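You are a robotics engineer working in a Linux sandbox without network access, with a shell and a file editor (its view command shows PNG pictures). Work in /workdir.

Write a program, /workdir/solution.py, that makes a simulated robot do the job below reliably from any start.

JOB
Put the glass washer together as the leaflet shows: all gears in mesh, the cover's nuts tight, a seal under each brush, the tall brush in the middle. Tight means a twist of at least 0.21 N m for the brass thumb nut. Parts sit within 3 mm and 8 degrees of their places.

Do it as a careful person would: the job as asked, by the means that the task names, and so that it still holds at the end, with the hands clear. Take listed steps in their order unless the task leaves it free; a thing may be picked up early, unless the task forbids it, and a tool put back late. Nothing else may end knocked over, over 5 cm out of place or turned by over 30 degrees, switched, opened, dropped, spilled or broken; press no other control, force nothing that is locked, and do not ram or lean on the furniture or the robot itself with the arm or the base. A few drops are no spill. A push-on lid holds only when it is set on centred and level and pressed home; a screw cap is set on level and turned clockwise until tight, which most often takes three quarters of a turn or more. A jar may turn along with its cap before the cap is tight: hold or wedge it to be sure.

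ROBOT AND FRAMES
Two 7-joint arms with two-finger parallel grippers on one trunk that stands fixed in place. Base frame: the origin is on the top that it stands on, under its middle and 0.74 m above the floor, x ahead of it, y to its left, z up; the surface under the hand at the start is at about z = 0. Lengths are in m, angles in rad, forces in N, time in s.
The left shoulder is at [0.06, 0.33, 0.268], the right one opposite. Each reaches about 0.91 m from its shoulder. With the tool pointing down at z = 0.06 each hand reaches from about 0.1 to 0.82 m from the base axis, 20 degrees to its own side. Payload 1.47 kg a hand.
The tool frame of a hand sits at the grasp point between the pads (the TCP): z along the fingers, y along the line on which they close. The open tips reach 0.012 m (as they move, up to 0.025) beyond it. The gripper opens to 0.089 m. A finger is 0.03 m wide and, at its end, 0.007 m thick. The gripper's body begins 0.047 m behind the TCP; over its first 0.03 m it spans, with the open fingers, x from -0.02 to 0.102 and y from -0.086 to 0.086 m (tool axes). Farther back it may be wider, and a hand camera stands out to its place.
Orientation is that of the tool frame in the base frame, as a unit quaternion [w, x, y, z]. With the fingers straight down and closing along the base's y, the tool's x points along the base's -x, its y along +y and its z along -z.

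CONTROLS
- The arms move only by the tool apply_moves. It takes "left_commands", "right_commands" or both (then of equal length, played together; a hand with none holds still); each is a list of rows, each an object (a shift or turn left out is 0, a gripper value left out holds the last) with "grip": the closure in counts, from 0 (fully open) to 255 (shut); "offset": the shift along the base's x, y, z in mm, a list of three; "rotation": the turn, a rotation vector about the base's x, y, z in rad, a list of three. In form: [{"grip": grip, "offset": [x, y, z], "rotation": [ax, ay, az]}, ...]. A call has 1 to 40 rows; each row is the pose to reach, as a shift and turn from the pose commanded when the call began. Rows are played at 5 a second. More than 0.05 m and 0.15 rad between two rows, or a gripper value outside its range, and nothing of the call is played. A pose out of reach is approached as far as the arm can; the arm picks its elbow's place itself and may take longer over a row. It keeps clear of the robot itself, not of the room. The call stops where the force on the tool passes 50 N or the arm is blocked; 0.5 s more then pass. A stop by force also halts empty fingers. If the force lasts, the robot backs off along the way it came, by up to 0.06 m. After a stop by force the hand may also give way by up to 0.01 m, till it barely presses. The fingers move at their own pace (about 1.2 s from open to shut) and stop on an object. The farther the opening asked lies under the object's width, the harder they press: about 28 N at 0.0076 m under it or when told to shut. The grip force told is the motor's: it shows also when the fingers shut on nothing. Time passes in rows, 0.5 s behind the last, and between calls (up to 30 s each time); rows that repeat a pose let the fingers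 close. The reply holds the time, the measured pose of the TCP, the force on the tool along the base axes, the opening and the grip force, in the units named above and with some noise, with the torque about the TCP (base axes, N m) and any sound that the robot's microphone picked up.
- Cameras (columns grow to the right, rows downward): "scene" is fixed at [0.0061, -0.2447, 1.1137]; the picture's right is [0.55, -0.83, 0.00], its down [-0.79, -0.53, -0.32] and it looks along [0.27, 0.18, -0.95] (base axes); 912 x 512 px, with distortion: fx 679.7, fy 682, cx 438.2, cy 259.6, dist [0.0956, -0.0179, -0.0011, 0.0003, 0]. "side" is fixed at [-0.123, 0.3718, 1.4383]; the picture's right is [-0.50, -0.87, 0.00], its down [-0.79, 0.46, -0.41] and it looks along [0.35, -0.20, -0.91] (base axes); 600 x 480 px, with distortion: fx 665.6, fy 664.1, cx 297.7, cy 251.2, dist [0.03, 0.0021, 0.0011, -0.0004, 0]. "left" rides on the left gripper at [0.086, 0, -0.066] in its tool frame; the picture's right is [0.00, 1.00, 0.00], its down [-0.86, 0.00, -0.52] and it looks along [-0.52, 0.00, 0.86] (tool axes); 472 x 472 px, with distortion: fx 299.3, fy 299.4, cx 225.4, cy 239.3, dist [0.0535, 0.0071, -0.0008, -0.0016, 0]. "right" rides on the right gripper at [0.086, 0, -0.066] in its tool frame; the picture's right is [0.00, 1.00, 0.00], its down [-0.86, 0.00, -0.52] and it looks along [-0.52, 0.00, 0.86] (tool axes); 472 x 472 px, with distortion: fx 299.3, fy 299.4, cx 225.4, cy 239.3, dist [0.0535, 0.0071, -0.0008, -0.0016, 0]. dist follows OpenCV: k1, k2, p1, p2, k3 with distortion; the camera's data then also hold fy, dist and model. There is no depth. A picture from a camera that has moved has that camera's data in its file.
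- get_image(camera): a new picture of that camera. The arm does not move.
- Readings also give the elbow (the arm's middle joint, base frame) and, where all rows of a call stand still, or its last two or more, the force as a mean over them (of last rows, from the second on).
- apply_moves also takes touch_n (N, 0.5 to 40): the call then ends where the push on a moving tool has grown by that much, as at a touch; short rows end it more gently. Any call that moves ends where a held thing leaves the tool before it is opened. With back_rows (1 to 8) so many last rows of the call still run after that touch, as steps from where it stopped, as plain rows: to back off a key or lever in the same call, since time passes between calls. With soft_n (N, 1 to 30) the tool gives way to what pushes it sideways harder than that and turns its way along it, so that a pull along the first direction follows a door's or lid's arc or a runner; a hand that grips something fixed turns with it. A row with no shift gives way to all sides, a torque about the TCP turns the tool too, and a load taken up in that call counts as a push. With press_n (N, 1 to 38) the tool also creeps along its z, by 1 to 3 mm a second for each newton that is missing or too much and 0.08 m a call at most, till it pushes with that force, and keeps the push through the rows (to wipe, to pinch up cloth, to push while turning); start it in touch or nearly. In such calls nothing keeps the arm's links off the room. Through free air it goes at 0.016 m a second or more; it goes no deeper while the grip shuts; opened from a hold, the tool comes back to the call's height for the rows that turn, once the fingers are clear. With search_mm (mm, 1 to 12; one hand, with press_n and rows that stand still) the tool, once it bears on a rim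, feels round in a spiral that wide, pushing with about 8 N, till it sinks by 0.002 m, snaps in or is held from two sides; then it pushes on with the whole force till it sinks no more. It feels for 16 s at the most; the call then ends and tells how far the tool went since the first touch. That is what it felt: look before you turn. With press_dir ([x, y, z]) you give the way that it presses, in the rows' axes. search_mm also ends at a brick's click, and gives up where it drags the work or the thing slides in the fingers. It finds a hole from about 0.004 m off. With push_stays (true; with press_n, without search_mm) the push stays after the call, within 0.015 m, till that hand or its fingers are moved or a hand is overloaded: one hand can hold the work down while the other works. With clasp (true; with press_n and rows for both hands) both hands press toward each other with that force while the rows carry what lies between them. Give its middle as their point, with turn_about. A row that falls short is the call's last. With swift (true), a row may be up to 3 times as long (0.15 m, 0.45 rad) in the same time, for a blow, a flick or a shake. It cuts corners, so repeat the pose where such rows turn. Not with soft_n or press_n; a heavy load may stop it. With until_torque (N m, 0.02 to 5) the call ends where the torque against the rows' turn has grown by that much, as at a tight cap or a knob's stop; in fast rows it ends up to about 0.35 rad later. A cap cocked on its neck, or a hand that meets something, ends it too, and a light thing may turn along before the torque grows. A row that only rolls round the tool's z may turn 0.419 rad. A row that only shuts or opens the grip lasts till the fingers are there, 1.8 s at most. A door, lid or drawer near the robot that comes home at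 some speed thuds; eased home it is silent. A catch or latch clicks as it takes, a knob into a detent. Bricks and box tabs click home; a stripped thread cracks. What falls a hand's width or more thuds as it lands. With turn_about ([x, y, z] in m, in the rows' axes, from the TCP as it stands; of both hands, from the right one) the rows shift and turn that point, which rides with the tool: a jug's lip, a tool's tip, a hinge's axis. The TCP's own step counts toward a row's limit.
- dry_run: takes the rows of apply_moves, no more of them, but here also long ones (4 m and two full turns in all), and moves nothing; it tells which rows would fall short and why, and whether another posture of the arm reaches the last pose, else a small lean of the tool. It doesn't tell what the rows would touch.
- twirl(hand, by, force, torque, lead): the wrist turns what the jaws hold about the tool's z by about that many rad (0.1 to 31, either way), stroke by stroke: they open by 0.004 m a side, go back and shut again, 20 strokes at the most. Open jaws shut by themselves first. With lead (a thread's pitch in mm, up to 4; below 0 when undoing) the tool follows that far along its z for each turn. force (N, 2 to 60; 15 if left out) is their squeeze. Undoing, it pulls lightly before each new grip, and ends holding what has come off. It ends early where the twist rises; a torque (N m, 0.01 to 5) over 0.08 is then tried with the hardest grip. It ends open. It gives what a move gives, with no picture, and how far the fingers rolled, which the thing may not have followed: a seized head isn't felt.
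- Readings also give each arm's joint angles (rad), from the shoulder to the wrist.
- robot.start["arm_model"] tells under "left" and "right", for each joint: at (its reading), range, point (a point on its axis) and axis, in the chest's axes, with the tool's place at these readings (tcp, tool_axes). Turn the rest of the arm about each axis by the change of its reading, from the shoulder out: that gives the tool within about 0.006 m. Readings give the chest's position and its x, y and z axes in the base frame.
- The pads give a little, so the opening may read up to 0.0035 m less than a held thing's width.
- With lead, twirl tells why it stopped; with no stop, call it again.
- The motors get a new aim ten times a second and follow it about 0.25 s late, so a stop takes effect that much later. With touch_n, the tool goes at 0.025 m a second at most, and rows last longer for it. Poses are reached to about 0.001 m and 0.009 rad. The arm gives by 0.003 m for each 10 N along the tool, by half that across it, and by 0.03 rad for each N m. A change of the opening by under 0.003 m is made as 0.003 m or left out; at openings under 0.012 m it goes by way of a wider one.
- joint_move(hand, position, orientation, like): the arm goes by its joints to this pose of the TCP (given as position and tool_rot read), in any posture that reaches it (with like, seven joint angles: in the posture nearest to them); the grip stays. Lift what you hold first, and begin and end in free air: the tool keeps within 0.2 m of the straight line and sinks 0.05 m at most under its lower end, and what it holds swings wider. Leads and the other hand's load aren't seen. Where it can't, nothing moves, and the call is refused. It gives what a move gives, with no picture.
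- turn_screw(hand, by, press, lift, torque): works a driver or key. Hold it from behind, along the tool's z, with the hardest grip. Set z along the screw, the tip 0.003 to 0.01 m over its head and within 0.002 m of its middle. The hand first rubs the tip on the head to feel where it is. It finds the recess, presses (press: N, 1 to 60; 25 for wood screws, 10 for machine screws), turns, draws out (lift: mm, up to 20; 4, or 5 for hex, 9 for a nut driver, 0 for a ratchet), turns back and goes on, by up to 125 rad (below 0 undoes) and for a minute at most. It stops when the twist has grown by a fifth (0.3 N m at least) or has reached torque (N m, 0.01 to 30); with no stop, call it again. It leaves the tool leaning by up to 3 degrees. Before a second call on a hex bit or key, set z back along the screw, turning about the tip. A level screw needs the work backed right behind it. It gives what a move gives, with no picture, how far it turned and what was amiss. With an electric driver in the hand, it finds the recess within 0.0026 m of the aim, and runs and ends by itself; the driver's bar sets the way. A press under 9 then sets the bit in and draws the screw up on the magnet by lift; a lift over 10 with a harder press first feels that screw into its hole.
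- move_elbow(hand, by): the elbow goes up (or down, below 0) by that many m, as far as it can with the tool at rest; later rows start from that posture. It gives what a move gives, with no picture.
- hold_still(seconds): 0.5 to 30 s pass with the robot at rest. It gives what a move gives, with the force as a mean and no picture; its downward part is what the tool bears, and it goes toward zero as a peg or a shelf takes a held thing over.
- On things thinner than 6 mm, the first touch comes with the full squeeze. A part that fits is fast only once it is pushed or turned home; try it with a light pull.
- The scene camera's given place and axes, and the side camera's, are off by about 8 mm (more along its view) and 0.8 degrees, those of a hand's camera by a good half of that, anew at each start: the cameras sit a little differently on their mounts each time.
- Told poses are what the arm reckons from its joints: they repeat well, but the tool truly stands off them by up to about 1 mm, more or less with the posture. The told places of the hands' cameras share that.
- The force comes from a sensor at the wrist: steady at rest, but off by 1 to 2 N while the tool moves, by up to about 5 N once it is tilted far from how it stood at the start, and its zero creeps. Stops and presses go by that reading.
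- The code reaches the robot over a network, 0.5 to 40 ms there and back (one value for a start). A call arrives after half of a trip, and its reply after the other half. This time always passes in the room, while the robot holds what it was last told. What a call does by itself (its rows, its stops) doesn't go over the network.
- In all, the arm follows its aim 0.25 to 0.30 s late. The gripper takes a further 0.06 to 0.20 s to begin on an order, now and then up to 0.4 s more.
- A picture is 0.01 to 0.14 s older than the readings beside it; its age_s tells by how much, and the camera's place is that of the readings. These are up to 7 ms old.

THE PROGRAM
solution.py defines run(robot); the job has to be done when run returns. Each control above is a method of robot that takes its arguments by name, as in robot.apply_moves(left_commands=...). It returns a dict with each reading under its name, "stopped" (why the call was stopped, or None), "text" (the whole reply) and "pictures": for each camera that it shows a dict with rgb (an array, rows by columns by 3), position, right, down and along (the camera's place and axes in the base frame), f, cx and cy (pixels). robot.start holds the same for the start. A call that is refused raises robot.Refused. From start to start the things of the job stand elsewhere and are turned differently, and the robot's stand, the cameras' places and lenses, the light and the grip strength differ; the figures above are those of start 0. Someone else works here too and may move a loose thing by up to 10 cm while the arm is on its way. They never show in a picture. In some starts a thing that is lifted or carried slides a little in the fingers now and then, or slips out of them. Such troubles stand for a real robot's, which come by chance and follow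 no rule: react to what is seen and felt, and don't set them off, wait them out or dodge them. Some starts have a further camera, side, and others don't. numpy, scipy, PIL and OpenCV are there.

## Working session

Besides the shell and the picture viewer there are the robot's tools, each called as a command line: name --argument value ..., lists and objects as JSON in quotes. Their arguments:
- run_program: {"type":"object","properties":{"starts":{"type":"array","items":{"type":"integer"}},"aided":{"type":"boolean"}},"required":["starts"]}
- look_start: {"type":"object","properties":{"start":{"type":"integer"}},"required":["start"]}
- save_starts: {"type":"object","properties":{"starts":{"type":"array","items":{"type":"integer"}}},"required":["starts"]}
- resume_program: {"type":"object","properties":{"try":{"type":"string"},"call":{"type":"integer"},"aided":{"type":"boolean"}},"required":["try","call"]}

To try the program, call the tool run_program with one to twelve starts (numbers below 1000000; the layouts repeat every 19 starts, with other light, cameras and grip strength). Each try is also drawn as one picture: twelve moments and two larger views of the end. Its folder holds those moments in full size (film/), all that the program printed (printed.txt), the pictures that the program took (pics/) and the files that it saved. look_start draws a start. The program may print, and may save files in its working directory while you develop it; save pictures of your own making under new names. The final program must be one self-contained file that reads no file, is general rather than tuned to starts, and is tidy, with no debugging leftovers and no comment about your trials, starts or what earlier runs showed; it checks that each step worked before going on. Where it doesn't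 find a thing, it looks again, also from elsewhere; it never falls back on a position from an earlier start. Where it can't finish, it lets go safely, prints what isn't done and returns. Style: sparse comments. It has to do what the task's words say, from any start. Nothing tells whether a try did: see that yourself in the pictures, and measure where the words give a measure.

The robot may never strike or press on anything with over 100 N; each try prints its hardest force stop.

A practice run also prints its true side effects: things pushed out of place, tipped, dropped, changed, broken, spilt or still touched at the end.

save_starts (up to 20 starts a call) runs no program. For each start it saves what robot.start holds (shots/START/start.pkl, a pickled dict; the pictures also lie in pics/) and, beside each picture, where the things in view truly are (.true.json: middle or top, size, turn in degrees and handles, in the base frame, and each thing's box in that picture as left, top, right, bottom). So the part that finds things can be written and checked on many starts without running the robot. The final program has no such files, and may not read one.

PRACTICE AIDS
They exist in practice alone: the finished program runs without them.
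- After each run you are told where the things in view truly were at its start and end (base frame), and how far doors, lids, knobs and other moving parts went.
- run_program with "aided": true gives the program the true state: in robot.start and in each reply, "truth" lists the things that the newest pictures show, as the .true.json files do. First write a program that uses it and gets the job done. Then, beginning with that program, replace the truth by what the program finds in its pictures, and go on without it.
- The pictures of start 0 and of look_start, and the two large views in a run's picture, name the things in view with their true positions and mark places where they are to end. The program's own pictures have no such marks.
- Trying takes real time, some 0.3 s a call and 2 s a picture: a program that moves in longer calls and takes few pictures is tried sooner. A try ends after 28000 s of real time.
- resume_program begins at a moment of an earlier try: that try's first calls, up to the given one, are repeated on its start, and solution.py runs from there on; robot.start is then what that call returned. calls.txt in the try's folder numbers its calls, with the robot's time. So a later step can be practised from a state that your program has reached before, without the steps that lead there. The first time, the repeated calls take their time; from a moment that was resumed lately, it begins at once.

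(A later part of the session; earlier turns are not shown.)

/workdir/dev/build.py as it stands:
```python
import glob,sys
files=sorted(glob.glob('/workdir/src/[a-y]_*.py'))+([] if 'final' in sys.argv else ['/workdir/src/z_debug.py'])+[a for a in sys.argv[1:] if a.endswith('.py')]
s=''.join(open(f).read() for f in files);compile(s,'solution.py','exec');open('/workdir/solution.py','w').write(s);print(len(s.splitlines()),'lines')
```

resume_program --try "029_start307" --call 315 --aided true

```text
start 307: the program ran to its end; ended at 522 s after 18 calls; force stops 0; side effects: none; picture: runs/030_start307/film.png
truly, at the start (base frame, m): glass washer base middle [0.321, 0.128, 0.044], turned -160.0 degrees; gear cover middle [0.398, 0.428, 0.016], turned -91.0 degrees; orange drive pinion middle [0.389, -0.27, 0.013], turned -85.0 degrees; white brush gear middle [0.284, -0.092, 0.048], turned -85.0 degrees; shaft seal middle [0.442, -0.062, 0.01], turned -85.0 degrees; short brush middle [0.154, 0.519, 0.055], turned -20.0 degrees; white brush gear middle [0.292, -0.185, 0.048], turned -85.0 degrees; shaft seal middle [0.447, -0.117, 0.01], turned -85.0 degrees; short brush middle [0.238, 0.43, 0.06], turned -91.0 degrees; white brush gear middle [0.252, -0.383, 0.043], turned -102.0 degrees; shaft seal middle [0.451, -0.172, 0.01], turned -85.0 degrees; short brush middle [0.237, 0.338, 0.06], turned -91.0 degrees; white brush gear middle [0.374, -0.085, 0.048], turned -85.0 degrees; shaft seal middle [0.455, -0.227, 0.01], turned -85.0 degrees; short brush middle [0.513, -0.067, 0.06], turned -85.0 degrees; white brush gear middle [0.381, -0.177, 0.048], turned -85.0 degrees
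truly, at the end (base frame, m): glass washer base middle [0.321, 0.128, 0.044], turned -160.0 degrees; gear cover middle [0.322, 0.127, 0.079], turned -160.0 degrees; orange drive pinion middle [0.251, 0.058, 0.058], turned -109.0 degrees; white brush gear middle [0.346, 0.18, 0.093], turned -70.0 degrees; shaft seal middle [0.442, -0.062, 0.01], turned -85.0 degrees; short brush middle [0.154, 0.519, 0.055], turned -20.0 degrees; white brush gear middle [0.321, 0.127, 0.093], turned -59.0 degrees; shaft seal middle [0.447, -0.117, 0.01], turned -85.0 degrees; short brush middle [0.238, 0.43, 0.06], turned -91.0 degrees; white brush gear middle [0.297, 0.075, 0.093], turned -62.0 degrees; shaft seal middle [0.451, -0.172, 0.01], turned -85.0 degrees; short brush middle [0.237, 0.338, 0.06], turned -91.0 degrees; white brush gear middle [0.269, 0.152, 0.093], turned -40.0 degrees; shaft seal middle [0.455, -0.227, 0.01], turned -85.0 degrees; short brush middle [0.513, -0.067, 0.06], turned -85.0 degrees; white brush gear middle [0.374, 0.103, 0.093], turned -63.0 degrees
[]
rest -0.02
gap 26.0 0.12 91.94
91.34 91.78 0.1 | 90.74 91.13 0.35 | 90.14 90.81 0.23 | 89.54 90.16 0.11 | 88.94 89.51 0.11 | 88.34 88.87 0.15 | 87.74 88.22 0.15 | 87.14 87.57 0.2 | 86.54 87.0 0.35 | 85.94 86.35 0.34 | 85.34 85.79 0.33 | 84.74 85.06 0.34 | 84.14 84.49 0.33 | 83.54 84.32 0.27 | []
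sim 522 s, real 1253 s, cpu 2 s
```

resume_program --try "029_start311" --call 272 --aided true

```text
start 311: the program ran to its end; ended at 457 s after 18 calls; force stops 0; side effects: none; picture: runs/031_start311/film.png
truly, at the start (base frame, m): glass washer base middle [0.389, 0.051, 0.044], turned 0.0 degrees; gear cover middle [0.399, 0.37, 0.016], turned -87.0 degrees; orange drive pinion middle [0.378, -0.329, 0.013], turned -87.0 degrees; white brush gear middle [0.279, -0.148, 0.048], turned -87.0 degrees; shaft seal middle [0.438, -0.123, 0.01], turned -87.0 degrees; short brush middle [0.156, 0.38, 0.055], turned -102.0 degrees; white brush gear middle [0.284, -0.241, 0.048], turned -87.0 degrees; shaft seal middle [0.441, -0.178, 0.01], turned -87.0 degrees; short brush middle [0.239, 0.362, 0.06], turned -87.0 degrees; white brush gear middle [0.172, -0.398, 0.043], turned 70.0 degrees; shaft seal middle [0.444, -0.233, 0.01], turned -87.0 degrees; short brush middle [0.244, 0.27, 0.06], turned -87.0 degrees; white brush gear middle [0.369, -0.143, 0.048], turned -87.0 degrees; shaft seal middle [0.446, -0.288, 0.01], turned -87.0 degrees; short brush middle [0.509, -0.13, 0.06], turned -87.0 degrees; white brush gear middle [0.374, -0.236, 0.048], turned -87.0 degrees
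truly, at the end (base frame, m): glass washer base middle [0.389, 0.051, 0.044], turned 0.0 degrees; gear cover middle [0.389, 0.05, 0.079], turned 180.0 degrees; orange drive pinion middle [0.479, 0.091, 0.058], turned 97.0 degrees; white brush gear middle [0.347, 0.01, 0.093], turned -55.0 degrees; shaft seal middle [0.438, -0.123, 0.01], turned -87.0 degrees; short brush middle [0.156, 0.38, 0.055], turned -102.0 degrees; white brush gear middle [0.389, 0.05, 0.093], turned -25.0 degrees; shaft seal middle [0.441, -0.178, 0.01], turned -87.0 degrees; short brush middle [0.239, 0.362, 0.06], turned -87.0 degrees; white brush gear middle [0.43, 0.091, 0.093], turned 130.0 degrees; shaft seal middle [0.444, -0.233, 0.01], turned -87.0 degrees; short brush middle [0.244, 0.27, 0.06], turned -87.0 degrees; white brush gear middle [0.429, 0.009, 0.093], turned -84.0 degrees; shaft seal middle [0.446, -0.288, 0.01], turned -87.0 degrees; short brush middle [0.509, -0.13, 0.06], turned -88.0 degrees; white brush gear middle [0.348, 0.092, 0.093], turned -17.0 degrees
[]
rest 0.0
gap 27.7 0.02 157.85
157.25 157.74 0.2 | 156.65 157.04 0.15 | 156.05 156.68 0.23 | 155.45 155.87 0.15 | 154.85 155.51 0.19 | 154.25 154.71 0.17 | 153.65 154.23 0.16 | 153.05 153.29 0.16 | 152.45 152.93 0.12 | 151.85 152.23 0.13 | 151.25 151.87 0.15 | 150.65 150.93 0.15 | 150.05 150.57 0.15 | 149.45 149.87 0.14 | []
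sim 457 s, real 977 s, cpu 1 s
```

```bash
cd /workdir && python dev/build.py && timeout 550 python dev/mock.py 0 2>&1 | tail -15
```

```text
1750 lines
0  rSE(388,-402)h53/15:19 !18v
```

```bash
cd /workdir && cat dev/mock.py | head -80; cat dev/mockall.sh
```

```text
# kinematic dry test of the planner on all layouts, with perfect perception
from off import *
import off
WALL={6:-505,14:-510,3:-560,9:-560,7:-650}
class Robot:
    class Refused(Exception):pass
    def __init__(s,n):
        s.start=pickle.load(open(f'/workdir/shots/{n}/start.pkl','rb'));s.r=dict(s.start);s.n=0;s.ext=np.zeros(3);s.worst=(0,'')
    def bind(s,job): s.job=job;s.A={a.name:a for a in job.arms};s.cmd={a.name:a.chain(a.joints[None])[0][0] for a in job.arms}
    def visit(s,h,Q):
        a=s.A[h];T,ax,pv=a.chain(Q);e=np.vstack([pv[:,3]-55*ax[:,3],pv[:,3]+15*ax[:,3]]);s.n+=1
        if s.n>2 and len(Q)>1:
            st=a.strain(Q).max()
            if st>s.worst[0]: s.worst=(round(st),h[0],s.job.to_do[0].kind.name if s.job.to_do else '-',T[a.strain(Q).argmax(),:3,3].round(),Q[a.strain(Q).argmax()].round(1))
            s.ext=np.maximum(s.ext,[e[:,1].max()+58,58-e[:,1].min(),0])
        s.r[h+'_position']=T[-1,:3,3]/1000;s.r[h+'_tool_rot']=np.roll(Rotation.from_matrix(T[-1,:3,:3]).as_quat(),1);s.r[h+'_joint angles']=Q[-1];s.r['stopped']=None
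    def joint_move(s,hand,position,orientation,like):
        a=s.A[hand];G=frame(1000*np.array(position),Rotation.from_quat(np.roll(orientation,-1)).as_matrix());q,m,_=a.solve(np.array([like]),G[None],4)
        if m[0]>2: print('  unreachable',G[:3,3],m)
        s.visit(hand,np.linspace(a.joints,q[0],20));s.cmd[hand]=G;return s.r
    def apply_moves(s,**kw):
        h='left' if 'left_commands' in kw else 'right';a=s.A[h];q=a.joints[None];Q=[];assert len(kw[h+'_commands'])<=40
        for row in kw[h+'_commands']:
            G=nudged(s.cmd[h],np.r_[row['offset'],1000*np.array(row['rotation'])]);q=a.solve(q,G[None],3)[0];Q.append(q[0])
            if 'grip' in row:
                g=WIDE*(1-row['grip']/255);w=s.job.to_do[0].kind.width if s.job.to_do else 0;w=w*(abs(g-FORK)>.01)*(abs(g-FLAT)>.01);s.r[h+'_finger_gap']=max(g,w)/1000;s.r[h+'_grip_force']=20*(g<w)
        short={11:7,25:7,36:14.8,4:5}.get(kw.get('touch_n'),0)
        if short and not (short==7 and s.job.to_do[0].kind is SEAL): G=raised(G,short);Q.append(a.solve(q,G[None],3)[0][0])
        s.cmd[h]=G;s.visit(h,np.array(Q));s.r['stopped']='touch' if short else None;s.r[h+'_ft_torque']=[0,0,.3*(0<length(row['rotation'])<.06)]
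        if 'until_torque' in kw: s.r['stopped']='torque'
        return s.r
    def hold_still(s,seconds): return s.r
def layout(n):
    T=fulltruth(n);P=[p for p in T if p.kind is PINION][0];b=[p for p in T if p.kind is SHORT_BRUSH and p.position[0]>380][0];C=[p for p in T if p.kind is COVER][0]
    R=upright(*P.position[:2],0,azimuth(b.position-P.position)-azimuth([140,194.5]));L=spun(at_height(C.pose,0),90)
    T=[p for p in T if p.kind is not SEAL]+[Part(SEAL,R@upright(70,-17+55*k,5)) for k in range(5)]
    if n==4:T.append(Part(GEAR,upright(168,-445,5)))
    if n==14:T.append(Part(SHORT_BRUSH,upright(180,590,5)))
    return T,[(R@upright(15,93),np.array([165,145])),(L@upright(-40,0),np.array([165,145]))]
for n in (map(int,sys.argv[1:]) if len(sys.argv)>1 else range(19)):
    T,trays=layout(n);r=Robot(n);job=Job(r);r.bind(job);log=[];t=time.time()
    class V: pass
    def look(a): v=V();v.tool=a.pose;v.mount=MOUNT.copy();v.channels={'glint':np.zeros((30,30),np.float32)};v.project=lambda X:X[:,:2];return v
    Arm.bear_down=lambda a,z,f,s,r:(a.line(at_height(a.aim,z+1.5 if f==36 else z-1)),setattr(a,"wrench",a.wrench+9));Arm.look=look;off.calibrate=lambda v,b=None:(MOUNT.copy(),b and b.pose);off.find_trays=lambda v:trays
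    off.find=lambda k,v,o,*a:[p for p in T if p.kind is k];off.measure=lambda v,p,*a:(p.pose,1);off.measure_held=lambda v,l,*g:(l.pose,1)
    def wrapm(o,name,f):
        g=getattr(o,name)
        def w(*a):
            x=g(*a);m=f(x,*a)
            if m:log.append(m)
            return x
        setattr(o,name,w)
    pg={}
    wrapm(job,'plan_grasp',lambda x,a,p,s:pg.update({(a,p):x[0]}))
    wrapm(job,"choose",lambda x,s,P,m:'HEMMED' if not x else ('%s%s(%d,%d)h%d/%d:%.0f'%(x[1].name[0],s.kind.name[:2].upper(),*x[2].position[:2],heading_of(x[2].pose@x[0]),round(lean_of(x[0])),pg[x[1],x[2]])) if (abs(lean_of(x[0]))>1 and s.kind.height<50) or pg[x[1],x[2]]>9+6*(s.kind is PINION) else '')
    wrapm(job,'stroke',lambda x,a,l:'' if x==[130,-130] and abs(a.joints[2])<.3 else 'st%d..%d'%tuple(x)+'%s(%d,%d)h%d,q%.1f'%(a.name[0],*a.pose[:2,3],heading_of(a.pose),a.joints[2]))
    for a in job.arms: wrapm(a,'route',lambda x,*g:'!%.0f%s'%(x[1],'v'*(len(x[0])>2)) if x[1]>14 else '')
    try: job.run();job.stand_clear()
    except Trouble as e: log.append('FAIL '+str(e))
    print(n,r.worst[:3] if r.worst[0]>3 and r.worst[2]!='-' else '',' '.join(log),flush=True)
#!/bin/bash
cd /workdir/dev; export OMP_NUM_THREADS=1 OPENBLAS_NUM_THREADS=1
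(timeout 560 python mock.py 0 1 2 3 4 5 6 7 8 9 > /tmp/m1.txt 2>&1 &  timeout 560 python mock.py 10 11 12 13 14 15 16 17 18 > /tmp/m2.txt 2>&1; wait); cat /tmp/m1.txt /tmp/m2.txt | cut -c1-260
```

```bash
cd /workdir && python dev/build.py final && wc -l solution.py && python -c "import solution" && sed -n 1,420p solution.py
```

```text
1705 lines
1705 solution.py
"""Puts the glass washer together. Lengths are in mm, headings and leans in degrees."""
from contextlib import suppress
from dataclasses import dataclass, replace
from itertools import product

import cv2
import numpy as np
from scipy.spatial.transform import Rotation

inverse = np.linalg.inv
UP = np.array([0.0, 0.0, 1.0])


class Trouble(Exception):
    """A step did not work."""


class Refusal(Trouble):
    """The robot would not make a move, or not all of it."""


# ---------------------------------------------------------------- geometry

def length(vectors):
    return np.linalg.norm(vectors, axis=-1)


def wrap(angle, period=360):
    return (angle + period / 2) % period - period / 2


def azimuth(vector):
    return np.degrees(np.arctan2(vector[1], vector[0]))


def toward(heading):
    a = np.radians(heading)
    return np.stack([np.cos(a), np.sin(a), 0 * a], -1)


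def turn(vector):
    return cv2.Rodrigues(np.array(vector, float))[0]


def turn_between(start, end):
    return Rotation.from_matrix(end[:3, :3] @ start[:3, :3].T).as_rotvec()


def frame(position=(0, 0, 0), rotation=np.eye(3)):
    pose = np.eye(4)
    pose[:3, :3], pose[:3, 3] = rotation, position
    return pose


def upright(x, y, z=0, yaw=0):
    return frame((x, y, z), turn(np.radians(yaw) * UP))


def nudge(change):
    """A small shift in mm and turn in mrad."""
    return frame(change[:3], turn(np.array(change[3:6]) / 1000))


def nudged(pose, change):
    return frame(pose[:3, 3] + change[:3], nudge(change)[:3, :3] @ pose[:3, :3])


def raised(pose, by):
    return frame(by * UP) @ pose


def at_height(pose, z):
    return raised(pose, z - pose[2, 3])


def spun(pose, by):
    return frame(pose[:3, 3], turn(np.radians(by) * UP) @ pose[:3, :3])


def carry(pose, points):
    return np.asarray(points) @ pose[:3, :3].T + pose[:3, 3]


def apart(a, b):
    return length(a[:2, 3] - b[:2, 3])


def within(points, pose, half):
    return (abs(carry(inverse(pose), points))[..., :2] < half).all(-1)


def tool_pose(position, heading, lean=0):
    """The camera sits toward the heading; a positive lean swings the fingers that way."""
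    down = turn(np.radians(heading) * UP) @ np.diag([1.0, -1.0, -1.0])
    return frame(position, down @ turn([0, np.radians(lean), 0]))


def heading_of(tool):
    return wrap(azimuth(tool[:, 1]) + 90)


def lean_of(tool):
    return azimuth((-tool[2, 2], tool[2, 0]))


def tilt_of(pose):
    return azimuth((pose[2, 2], length(pose[:2, 2])))


# ---------------------------------------------------------------- the parts

@dataclass(eq=False)
class Piece:
    """A convex bit of a part, and how its outline stands out in a picture."""
    points: np.ndarray
    contrast: str = None
    level: float = None     # higher pieces hide lower ones
    foot: float = -np.inf   # the outline counts from this height up

    def __post_init__(self):
        if self.level is None:
            self.level = self.points[:, 2].max()


@dataclass(eq=False)
class Kind:
    name: str
    count: int
    pieces: list
    blocks: list       # the room that it takes up
    width: float = 0   # between the pads
    hold: float = 0    # height of the fingertips over its underside
    period: float = 0  # turn that maps it onto itself, 0 if it is round
    play: float = 2    # how far over its seat it may seem to stop
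    flank: list = None  # its pieces as they look from the side

    def __post_init__(self):
        self.flank = self.flank or [Piece(piece.points, piece.contrast, piece.level) for piece in self.pieces]
        self.height = max(top for *_, top in self.blocks)
        self.radius = length(self.blocks[0][2:4]) + self.blocks[0][4]
        self.opening = max(self.width + 9, 34)
        self.tall = self.height > 50
        self.least_lean = -55 if self.tall else -35  # beyond that the camera meets the ground


@dataclass(eq=False)
class Part:
    kind: Kind
    pose: np.ndarray

    @property
    def position(self):
        return self.pose[:3, 3]

    @property
    def points(self):
        return carry(self.pose, np.vstack([piece.points for piece in self.kind.flank]))

    @property
    def standing(self):
        return tilt_of(self.pose) < 10

    @property
    def room(self):
        """A frame, and the blocks that the part takes up in it."""
        if tilt_of(self.pose) < 45:
            return self.pose, self.kind.blocks
        level = upright(0, 0, 0, azimuth(self.pose[:, 2]))
        low, high = np.percentile(carry(inverse(level), self.points), (0, 100), 0)
        return level, [block(0, high[2], (high + low)[:2] / 2, (high - low)[:2] / 2)]


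def rings(*profile, at=(0, 0), n=24):
    around = toward(np.arange(n) * 360 / n)
    return np.vstack([radius * around + (*at, z) for radius, z in profile])


def box(xs, ys, zs):
    return np.array(list(product(xs, ys, zs)), float)


def teeth(count, *flank):
    tooth = [(r, side * w, z) for r, w in flank for side in (-1, 1) for z in (2.2, 9.8)]
    tooth = np.vstack([tooth, box((flank[0][0], flank[-1][0] - .7), (-.4, .4), (0, 12))])
    return [Piece(carry(upright(0, 0, 0, k * 360 / count), tooth), 'any') for k in range(count)]


def block(radius, top, at=(0, 0), half=(0, 0)):
    """An upright box with rounded corners."""
    return (*at, *half, radius, top)


def rim(w, h, radius, top):
    return [block(radius, top, at, half) for s in (-1, 1) for at, half in (((s * w, 0), (0, h)), ((0, s * h), (w, 0)))]


def brush(name, count, height):
    pieces = [Piece(rings((23, 5), (23, height - 25)), 'fuzzy'),
              Piece(rings((11, height - 22.4), (11, height - 3), (8, height)), 'any'),
              Piece(rings((8, height)), 'any', height + .1)]
    flank = [Piece(rings((25, 14), (25, height - 24)), 'fuzzy'), pieces[1], Piece(rings((12.5, 0), (12.5, 14)), 'any')]
    return Kind(name, count, pieces, [block(28, height - 21), block(11, height)], 22, height - 19, play=9, flank=flank)


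BASE_HALF, PITCH = (124, 86), 40.85
PINS = [(PITCH, PITCH), (0, 0), (-PITCH, PITCH), (-PITCH, -PITCH), (PITCH, -PITCH)]
DRIVE_PIN = (89.0, PITCH)
STUDS = [(-102.85, 0), (102.85, 0)]
TRAY_TOP, FLOOR, RIM, PIN_TOP, DRIVE_PIN_TOP, STUD_TOP, SHAFT_TOP = 5, 50, 68, 80.5, 66.5, 88, 135
PLATE, BOSS, THREAD = 4.7, 20.7, 1

BASE = Kind('base', 1,
            [Piece(box((-124.6, 124.6), (-86.7, 86.7), [RIM]), 'dark'),
             Piece(box((-124.6, 124.6), (-86.7, 86.7), (0, RIM))),
             Piece(rings((2.9, DRIVE_PIN_TOP - 1.3), (1.9, DRIVE_PIN_TOP), at=DRIVE_PIN), 'glint', RIM + 1)]
            + [Piece(rings((4, PIN_TOP - 2), (2.5, PIN_TOP), at=p), 'glint') for p in PINS]
            + [Piece(rings((3, 72), (3, STUD_TOP - 1), (2, STUD_TOP), at=p), 'any', foot=74) for p in STUDS],
            [block(0, FLOOR - 10, half=BASE_HALF), *rim(122, 84, 2.6, RIM)]
            + [block(4, PIN_TOP, p) for p in PINS] + [block(5, STUD_TOP, p) for p in STUDS], period=360)
PINION = Kind('pinion', 1,
              [Piece(rings((13.3, 0), (13.3, 12)), 'any'), Piece(rings((3.9, 16)), 'any'),
               *teeth(8, (12, 3.5), (19.3, 2.9), (23.3, 1))],
              [block(23, 12), block(8, 16)], 43.5, 2.5, 45, play=9)
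GEAR = Kind('gear', 5,
            [Piece(rings((23.4, 0), (23.4, 12)), 'any'), Piece(rings((7, 12), (7, 82), (4.2, 85)), 'any', foot=50),
             *teeth(12, (22, 3.9), (29.7, 2.7), (33, 1.2))],
            [block(33, 12), block(7, 85)], 14, 50, 30)
COVER = Kind('cover', 1,
             [Piece(box((-125, 125), (-87, 87), (0, PLATE)), 'any'), Piece(rings((19, BOSS)), 'any'),
              Piece(rings((7.9, BOSS + .1)), 'dark')]
             + [Piece(rings((7.9, PLATE + .1), at=p), 'dark') for p in PINS if any(p)]
             + [Piece(rings((3.9, PLATE + .1), at=p), 'dark') for p in STUDS],
             [block(0, 0, half=(125, 87)), block(19, BOSS)], 38, 6.5, 180)
NUT = Kind('nut', 2,
           [Piece(rings((13.8, 4), (13.8, 15.2)), 'any'), Piece(rings((13.8, 15.3)), 'any'),
            Piece(rings((4.15, 15.4)), 'dark')], [block(14, 15.3)], 28, 4)
SEAL = Kind('seal', 5,
            [Piece(rings((12.2, 0), (12.2, 9.9)), 'any'), Piece(rings((12.25, 10)), 'any'),
             Piece(rings((8.5, 10.1)), 'any')], [block(12.25, 10)], 24.5, 2)
SHORT_BRUSH = brush('short brush', 4, 110.7)
TALL_BRUSH = brush('tall brush', 1, 150.7)
LOOSE_KINDS = TALL_BRUSH, SHORT_BRUSH, GEAR, COVER, PINION, NUT, SEAL
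BY_THE_BULK = {GEAR: replace(GEAR, width=63, hold=-8),  # other ways to hold them when they lie
               SHORT_BRUSH: replace(SHORT_BRUSH, width=50, hold=35), TALL_BRUSH: replace(TALL_BRUSH, width=50, hold=55)}
SHAFT = Kind('shaft', 5, [Piece(rings((7, 95), (7, SHAFT_TOP - 3), (4.2, SHAFT_TOP)), 'any', foot=105),
                          Piece(rings((4.2, SHAFT_TOP)), 'any', SHAFT_TOP + .1)], [block(7, SHAFT_TOP)])


def fingertip(gap):
    """How far the fingers reach beyond the TCP at this opening."""
    return np.sqrt(55 ** 2 - (gap / 2 - 9) ** 2) - 29.9


def finger_pieces(gap):
    tip, half = fingertip(gap), gap / 2

    def plate(width, ys, end):
        return np.vstack([box((-width, width), ys, (tip - 50, end - 2)), box((2 - width, width - 2), ys, [end])])

    knuckle = np.vstack([box((-10, 17), (half + 2, half + 17), [tip - 40]),
                         box((-10, 17), (half + 1, half + 50), [tip - 68]),
                         box([20], (4 + half / 3, 60), [-50])])
    one = [Piece(plate(15.07, (half + .12, half + 2), tip - .98), 'dark', 1000),
           Piece(plate(15.54, (half + 2, half + 7.07), tip - .13), 'dark', 1000),
           Piece(box((-10, 11), (half + 4, half + 13.5), (tip - 50, tip - 10.5)), None, 1001),
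           Piece(knuckle, None, 1001)]
    return one + [Piece(piece.points * (1, -1, 1), piece.contrast, piece.level) for piece in one]


def hand_discs(gap):
    """The hand's underside, as x, y, z and radius in the tool frame."""
    tip, half = fingertip(gap), gap / 2
    one = [(x, half + 3.5, tip, 3.5) for x in (-12, -6, 0, 6, 12)]
    one += [(x, half + y, tip - z, 6) for x in (-7, 7)
            for y, z in ((7, 11), (7, 25), (10, 40), (19, 48), (30, 56), (41, 64))]
    one += [(1, 24, -47, 26), (21, 44, -47, 6), (-18, 44, -47, 6), (0, 20, -90, 33), (0, 20, -140, 38)]
    one += [(x, 0, z, 13) for x, z in ((45, -70), (64, -60), (80, -47), (92, -47), (92, -85))]
    one += [(x, 13, z, 14) for x in (-40, -58) for z in (-100, -150)] + [(0, 15, z, 48) for z in (-200, -260)]
    return np.vstack([one, np.multiply(one, (1, -1, 1, 1))])


# ---------------------------------------------------------------- measuring in pictures

MOUNT = frame((86.4, 0, -66), turn([0, -0.5436, 0]) @ turn(np.pi / 2 * UP))


@dataclass
class Trace:
    """Points along an outline, with their pixels and outward normals."""
    contrast: str
    points: np.ndarray
    pixels: np.ndarray
    normals: np.ndarray


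class View:
    """A picture of a hand camera."""

    def __init__(self, picture, position, gap, mount):
        axes = np.stack([picture['right'], picture['down'], picture['along']], 1)
        self.tool = frame(position, Rotation.from_matrix(axes).as_matrix() @ MOUNT[:3, :3].T)
        self.gap, self.mount = gap, mount
        self.focal = np.array([picture['f'], picture.get('fy', picture['f'])])
        self.centre = np.array([picture['cx'], picture['cy']])
        self.distortion = np.array(picture.get('dist', [0] * 5), float)
        self.rgb = picture['rgb'].astype(np.float32)
        grey = self.rgb.mean(2)
        self.channels = {'any': self.rgb, 'dark': -grey, 'glint': 80 * np.log(grey + 10),
                         'fuzzy': cv2.GaussianBlur(-160 * np.log(grey + 20), (0, 0), 2)}

    @property
    def camera(self):
        return self.tool @ self.mount

    def pixels(self, points):
        """Projects points that are given in the camera's frame."""
        x, y = np.clip(points[:, :2] / np.maximum(points[:, 2:], 1), -4, 4).T
        k1, k2, p1, p2, k3 = self.distortion
        r = np.minimum(x * x + y * y, 2)
        gain = 1 + r * (k1 + r * (k2 + r * k3)) + 2 * (p1 * y + p2 * x)
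        return np.c_[x * gain + p2 * r, y * gain + p1 * r] * self.focal + self.centre

    def project(self, points):
        return self.pixels(carry(inverse(self.camera), points))

    def layers(self, parts, hand=True):
        """For each pixel, the level of the highest known piece that covers it."""
        image = np.full(self.rgb.shape[:2], -100, np.float32)
        for pieces, pose in [(p.kind.pieces, p.pose) for p in parts] + hand * [(finger_pieces(self.gap), self.tool)]:
            self.outlines(pieces, inverse(self.camera) @ pose, pose[2, 3], image)
        return image

    def outlines(self, pieces, relative, z, layers, step=1.5):
        """Paints pieces into the layers; gives points along their outlines, as pixels too, and their normals."""
        found = []
        for piece in pieces:
            points = piece.points
            seen = carry(relative, points)
            if seen[:, 2].max() < 30:
                continue
            if seen[:, 2].min() < 20:
                points = clipped(points, seen[:, 2] - 20)
                seen = carry(relative, points)
            flat = seen[:, :2] / seen[:, 2:] * self.focal
            hull = cv2.convexHull(flat.astype(np.float32), returnPoints=False)[:, 0]
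            hull = np.r_[hull, hull[0]]
            way = np.r_[0, np.cumsum(length(np.diff(flat[hull], axis=0)))]
            stops = np.linspace(0, way[-1], int(np.clip(way[-1] / step, 6, 1500)), endpoint=False)
            weighted = np.c_[points[hull], np.ones(len(hull))] / seen[hull, 2:]
            weighted = np.stack([np.interp(stops, way, column) for column in weighted.T], 1)
            points = weighted[:, :3] / weighted[:, 3:]
            pixels = self.pixels(carry(relative, points))
            along = np.roll(pixels, -1, 0) - np.roll(pixels, 1, 0)
            paint(layers, pixels, z + piece.level)
            found.append((piece, points, pixels, along[:, ::-1] * (1, -1) / (length(along)[:, None] + 1e-9)))
        return found

    def traces(self, pieces, relative, z, layers):
        """The outlines that nothing hides, one trace for each sort of contrast."""
        layers, rows = layers.copy(), {}
        for piece, points, pixels, normals in self.outlines(pieces, relative, z, layers):
            level = z + piece.level
            free = ((points[:, 2] > piece.foot) & (sample(layers, pixels + 2 * normals, np.inf) < level - .05)
                    & (sample(layers, pixels - 1.5 * normals, np.inf) < level + .05))
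            if piece.contrast and free.any():
                rows.setdefault(piece.contrast, []).append(np.c_[points, pixels, normals][free])
        return [Trace(contrast, *np.hsplit(np.vstack(group), [3, 5])) for contrast, group in rows.items()]

    def steps(self, trace, shifts, width):
        """The step in the picture across each point of a trace, for rows of shifts."""
        inner, outer = (cv2.remap(self.channels[trace.contrast],
                                  (trace.pixels + side * width * trace.normals + shifts).astype(np.float32), None,
                                  cv2.INTER_LINEAR if width > 1 else cv2.INTER_CUBIC, borderMode=cv2.BORDER_REPLICATE)
                        for side in (-1, 1))
        return length(inner - outer) / 1.7 if trace.contrast == 'any' else inner - outer

    def edges(self, trace, reach):
        """Offsets along the normals to the best edges nearby, and their weights."""
        weight = .2 if trace.contrast == 'fuzzy' else 1
        reach += 5 * (1 - weight)
        offsets = np.arange(-reach, reach + .01, .25)
        steps = self.steps(trace, offsets[:, None, None] * trace.normals, .75)
        peaks = (steps[1:-1] >= steps[:-2]) & (steps[1:-1] >= steps[2:])
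        best = np.argmax(peaks * steps[1:-1] * np.exp(-.35 * (offsets[1:-1, None] / reach) ** 2), 0)
        columns = np.arange(len(best))
        before, top, after = (steps[best + k, columns] for k in range(3))
        fine = np.clip(.5 * (before - after) / np.minimum(before - 2 * top + after, -1e-6), -1, 1)
        return offsets[best + 1] + .25 * fine, weight * (peaks[best, columns] & (top > 4))

    def share(self, traces):
        """How much of the sharp outlines lies on edges."""
        edges = [self.edges(trace, 3) for trace in traces if trace.contrast != 'fuzzy']
        return np.concatenate([np.zeros(8)] + [weights * (abs(offsets) < 1.2) for offsets, weights in edges]).mean()


def clipped(points, depth):
    """What remains of a convex set of points where depth is positive."""
    front, back = depth > 0, depth <= 0
    share = depth[front, None] / (depth[front, None] - depth[back])
    cuts = points[front, None] + share[..., None] * (points[back] - points[front, None])
    return np.vstack([points[front], cuts.reshape(-1, 3)])


def sample(image, pixels, outside=0):
    column, row = np.round(pixels).astype(int).T
    inside = (column > 1) & (row > 1) & (column < image.shape[1] - 2) & (row < image.shape[0] - 2)
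    return np.where(inside, image[row * inside, column * inside], outside)


def paint(layers, outline, level):
    low = np.clip(outline.min(0), 0, layers.shape[::-1]).astype(int)
    high = np.clip(outline.max(0) + 2, 0, layers.shape[::-1]).astype(int)
    window = layers[low[1]:high[1], low[0]:high[0]]
    if window.size:
        mask = cv2.fillPoly(np.zeros(window.shape, np.uint8), [np.round(outline - low).astype(np.int32)], 1)
        window[(mask > 0) & (window < level)] = level


class Fit:
    """Finds the parameters that lay outlines on edges.
```

```bash
cd /workdir && cp -r src src_v10 && cp solution.py solution_v10.py
```

```text
(no output)
```

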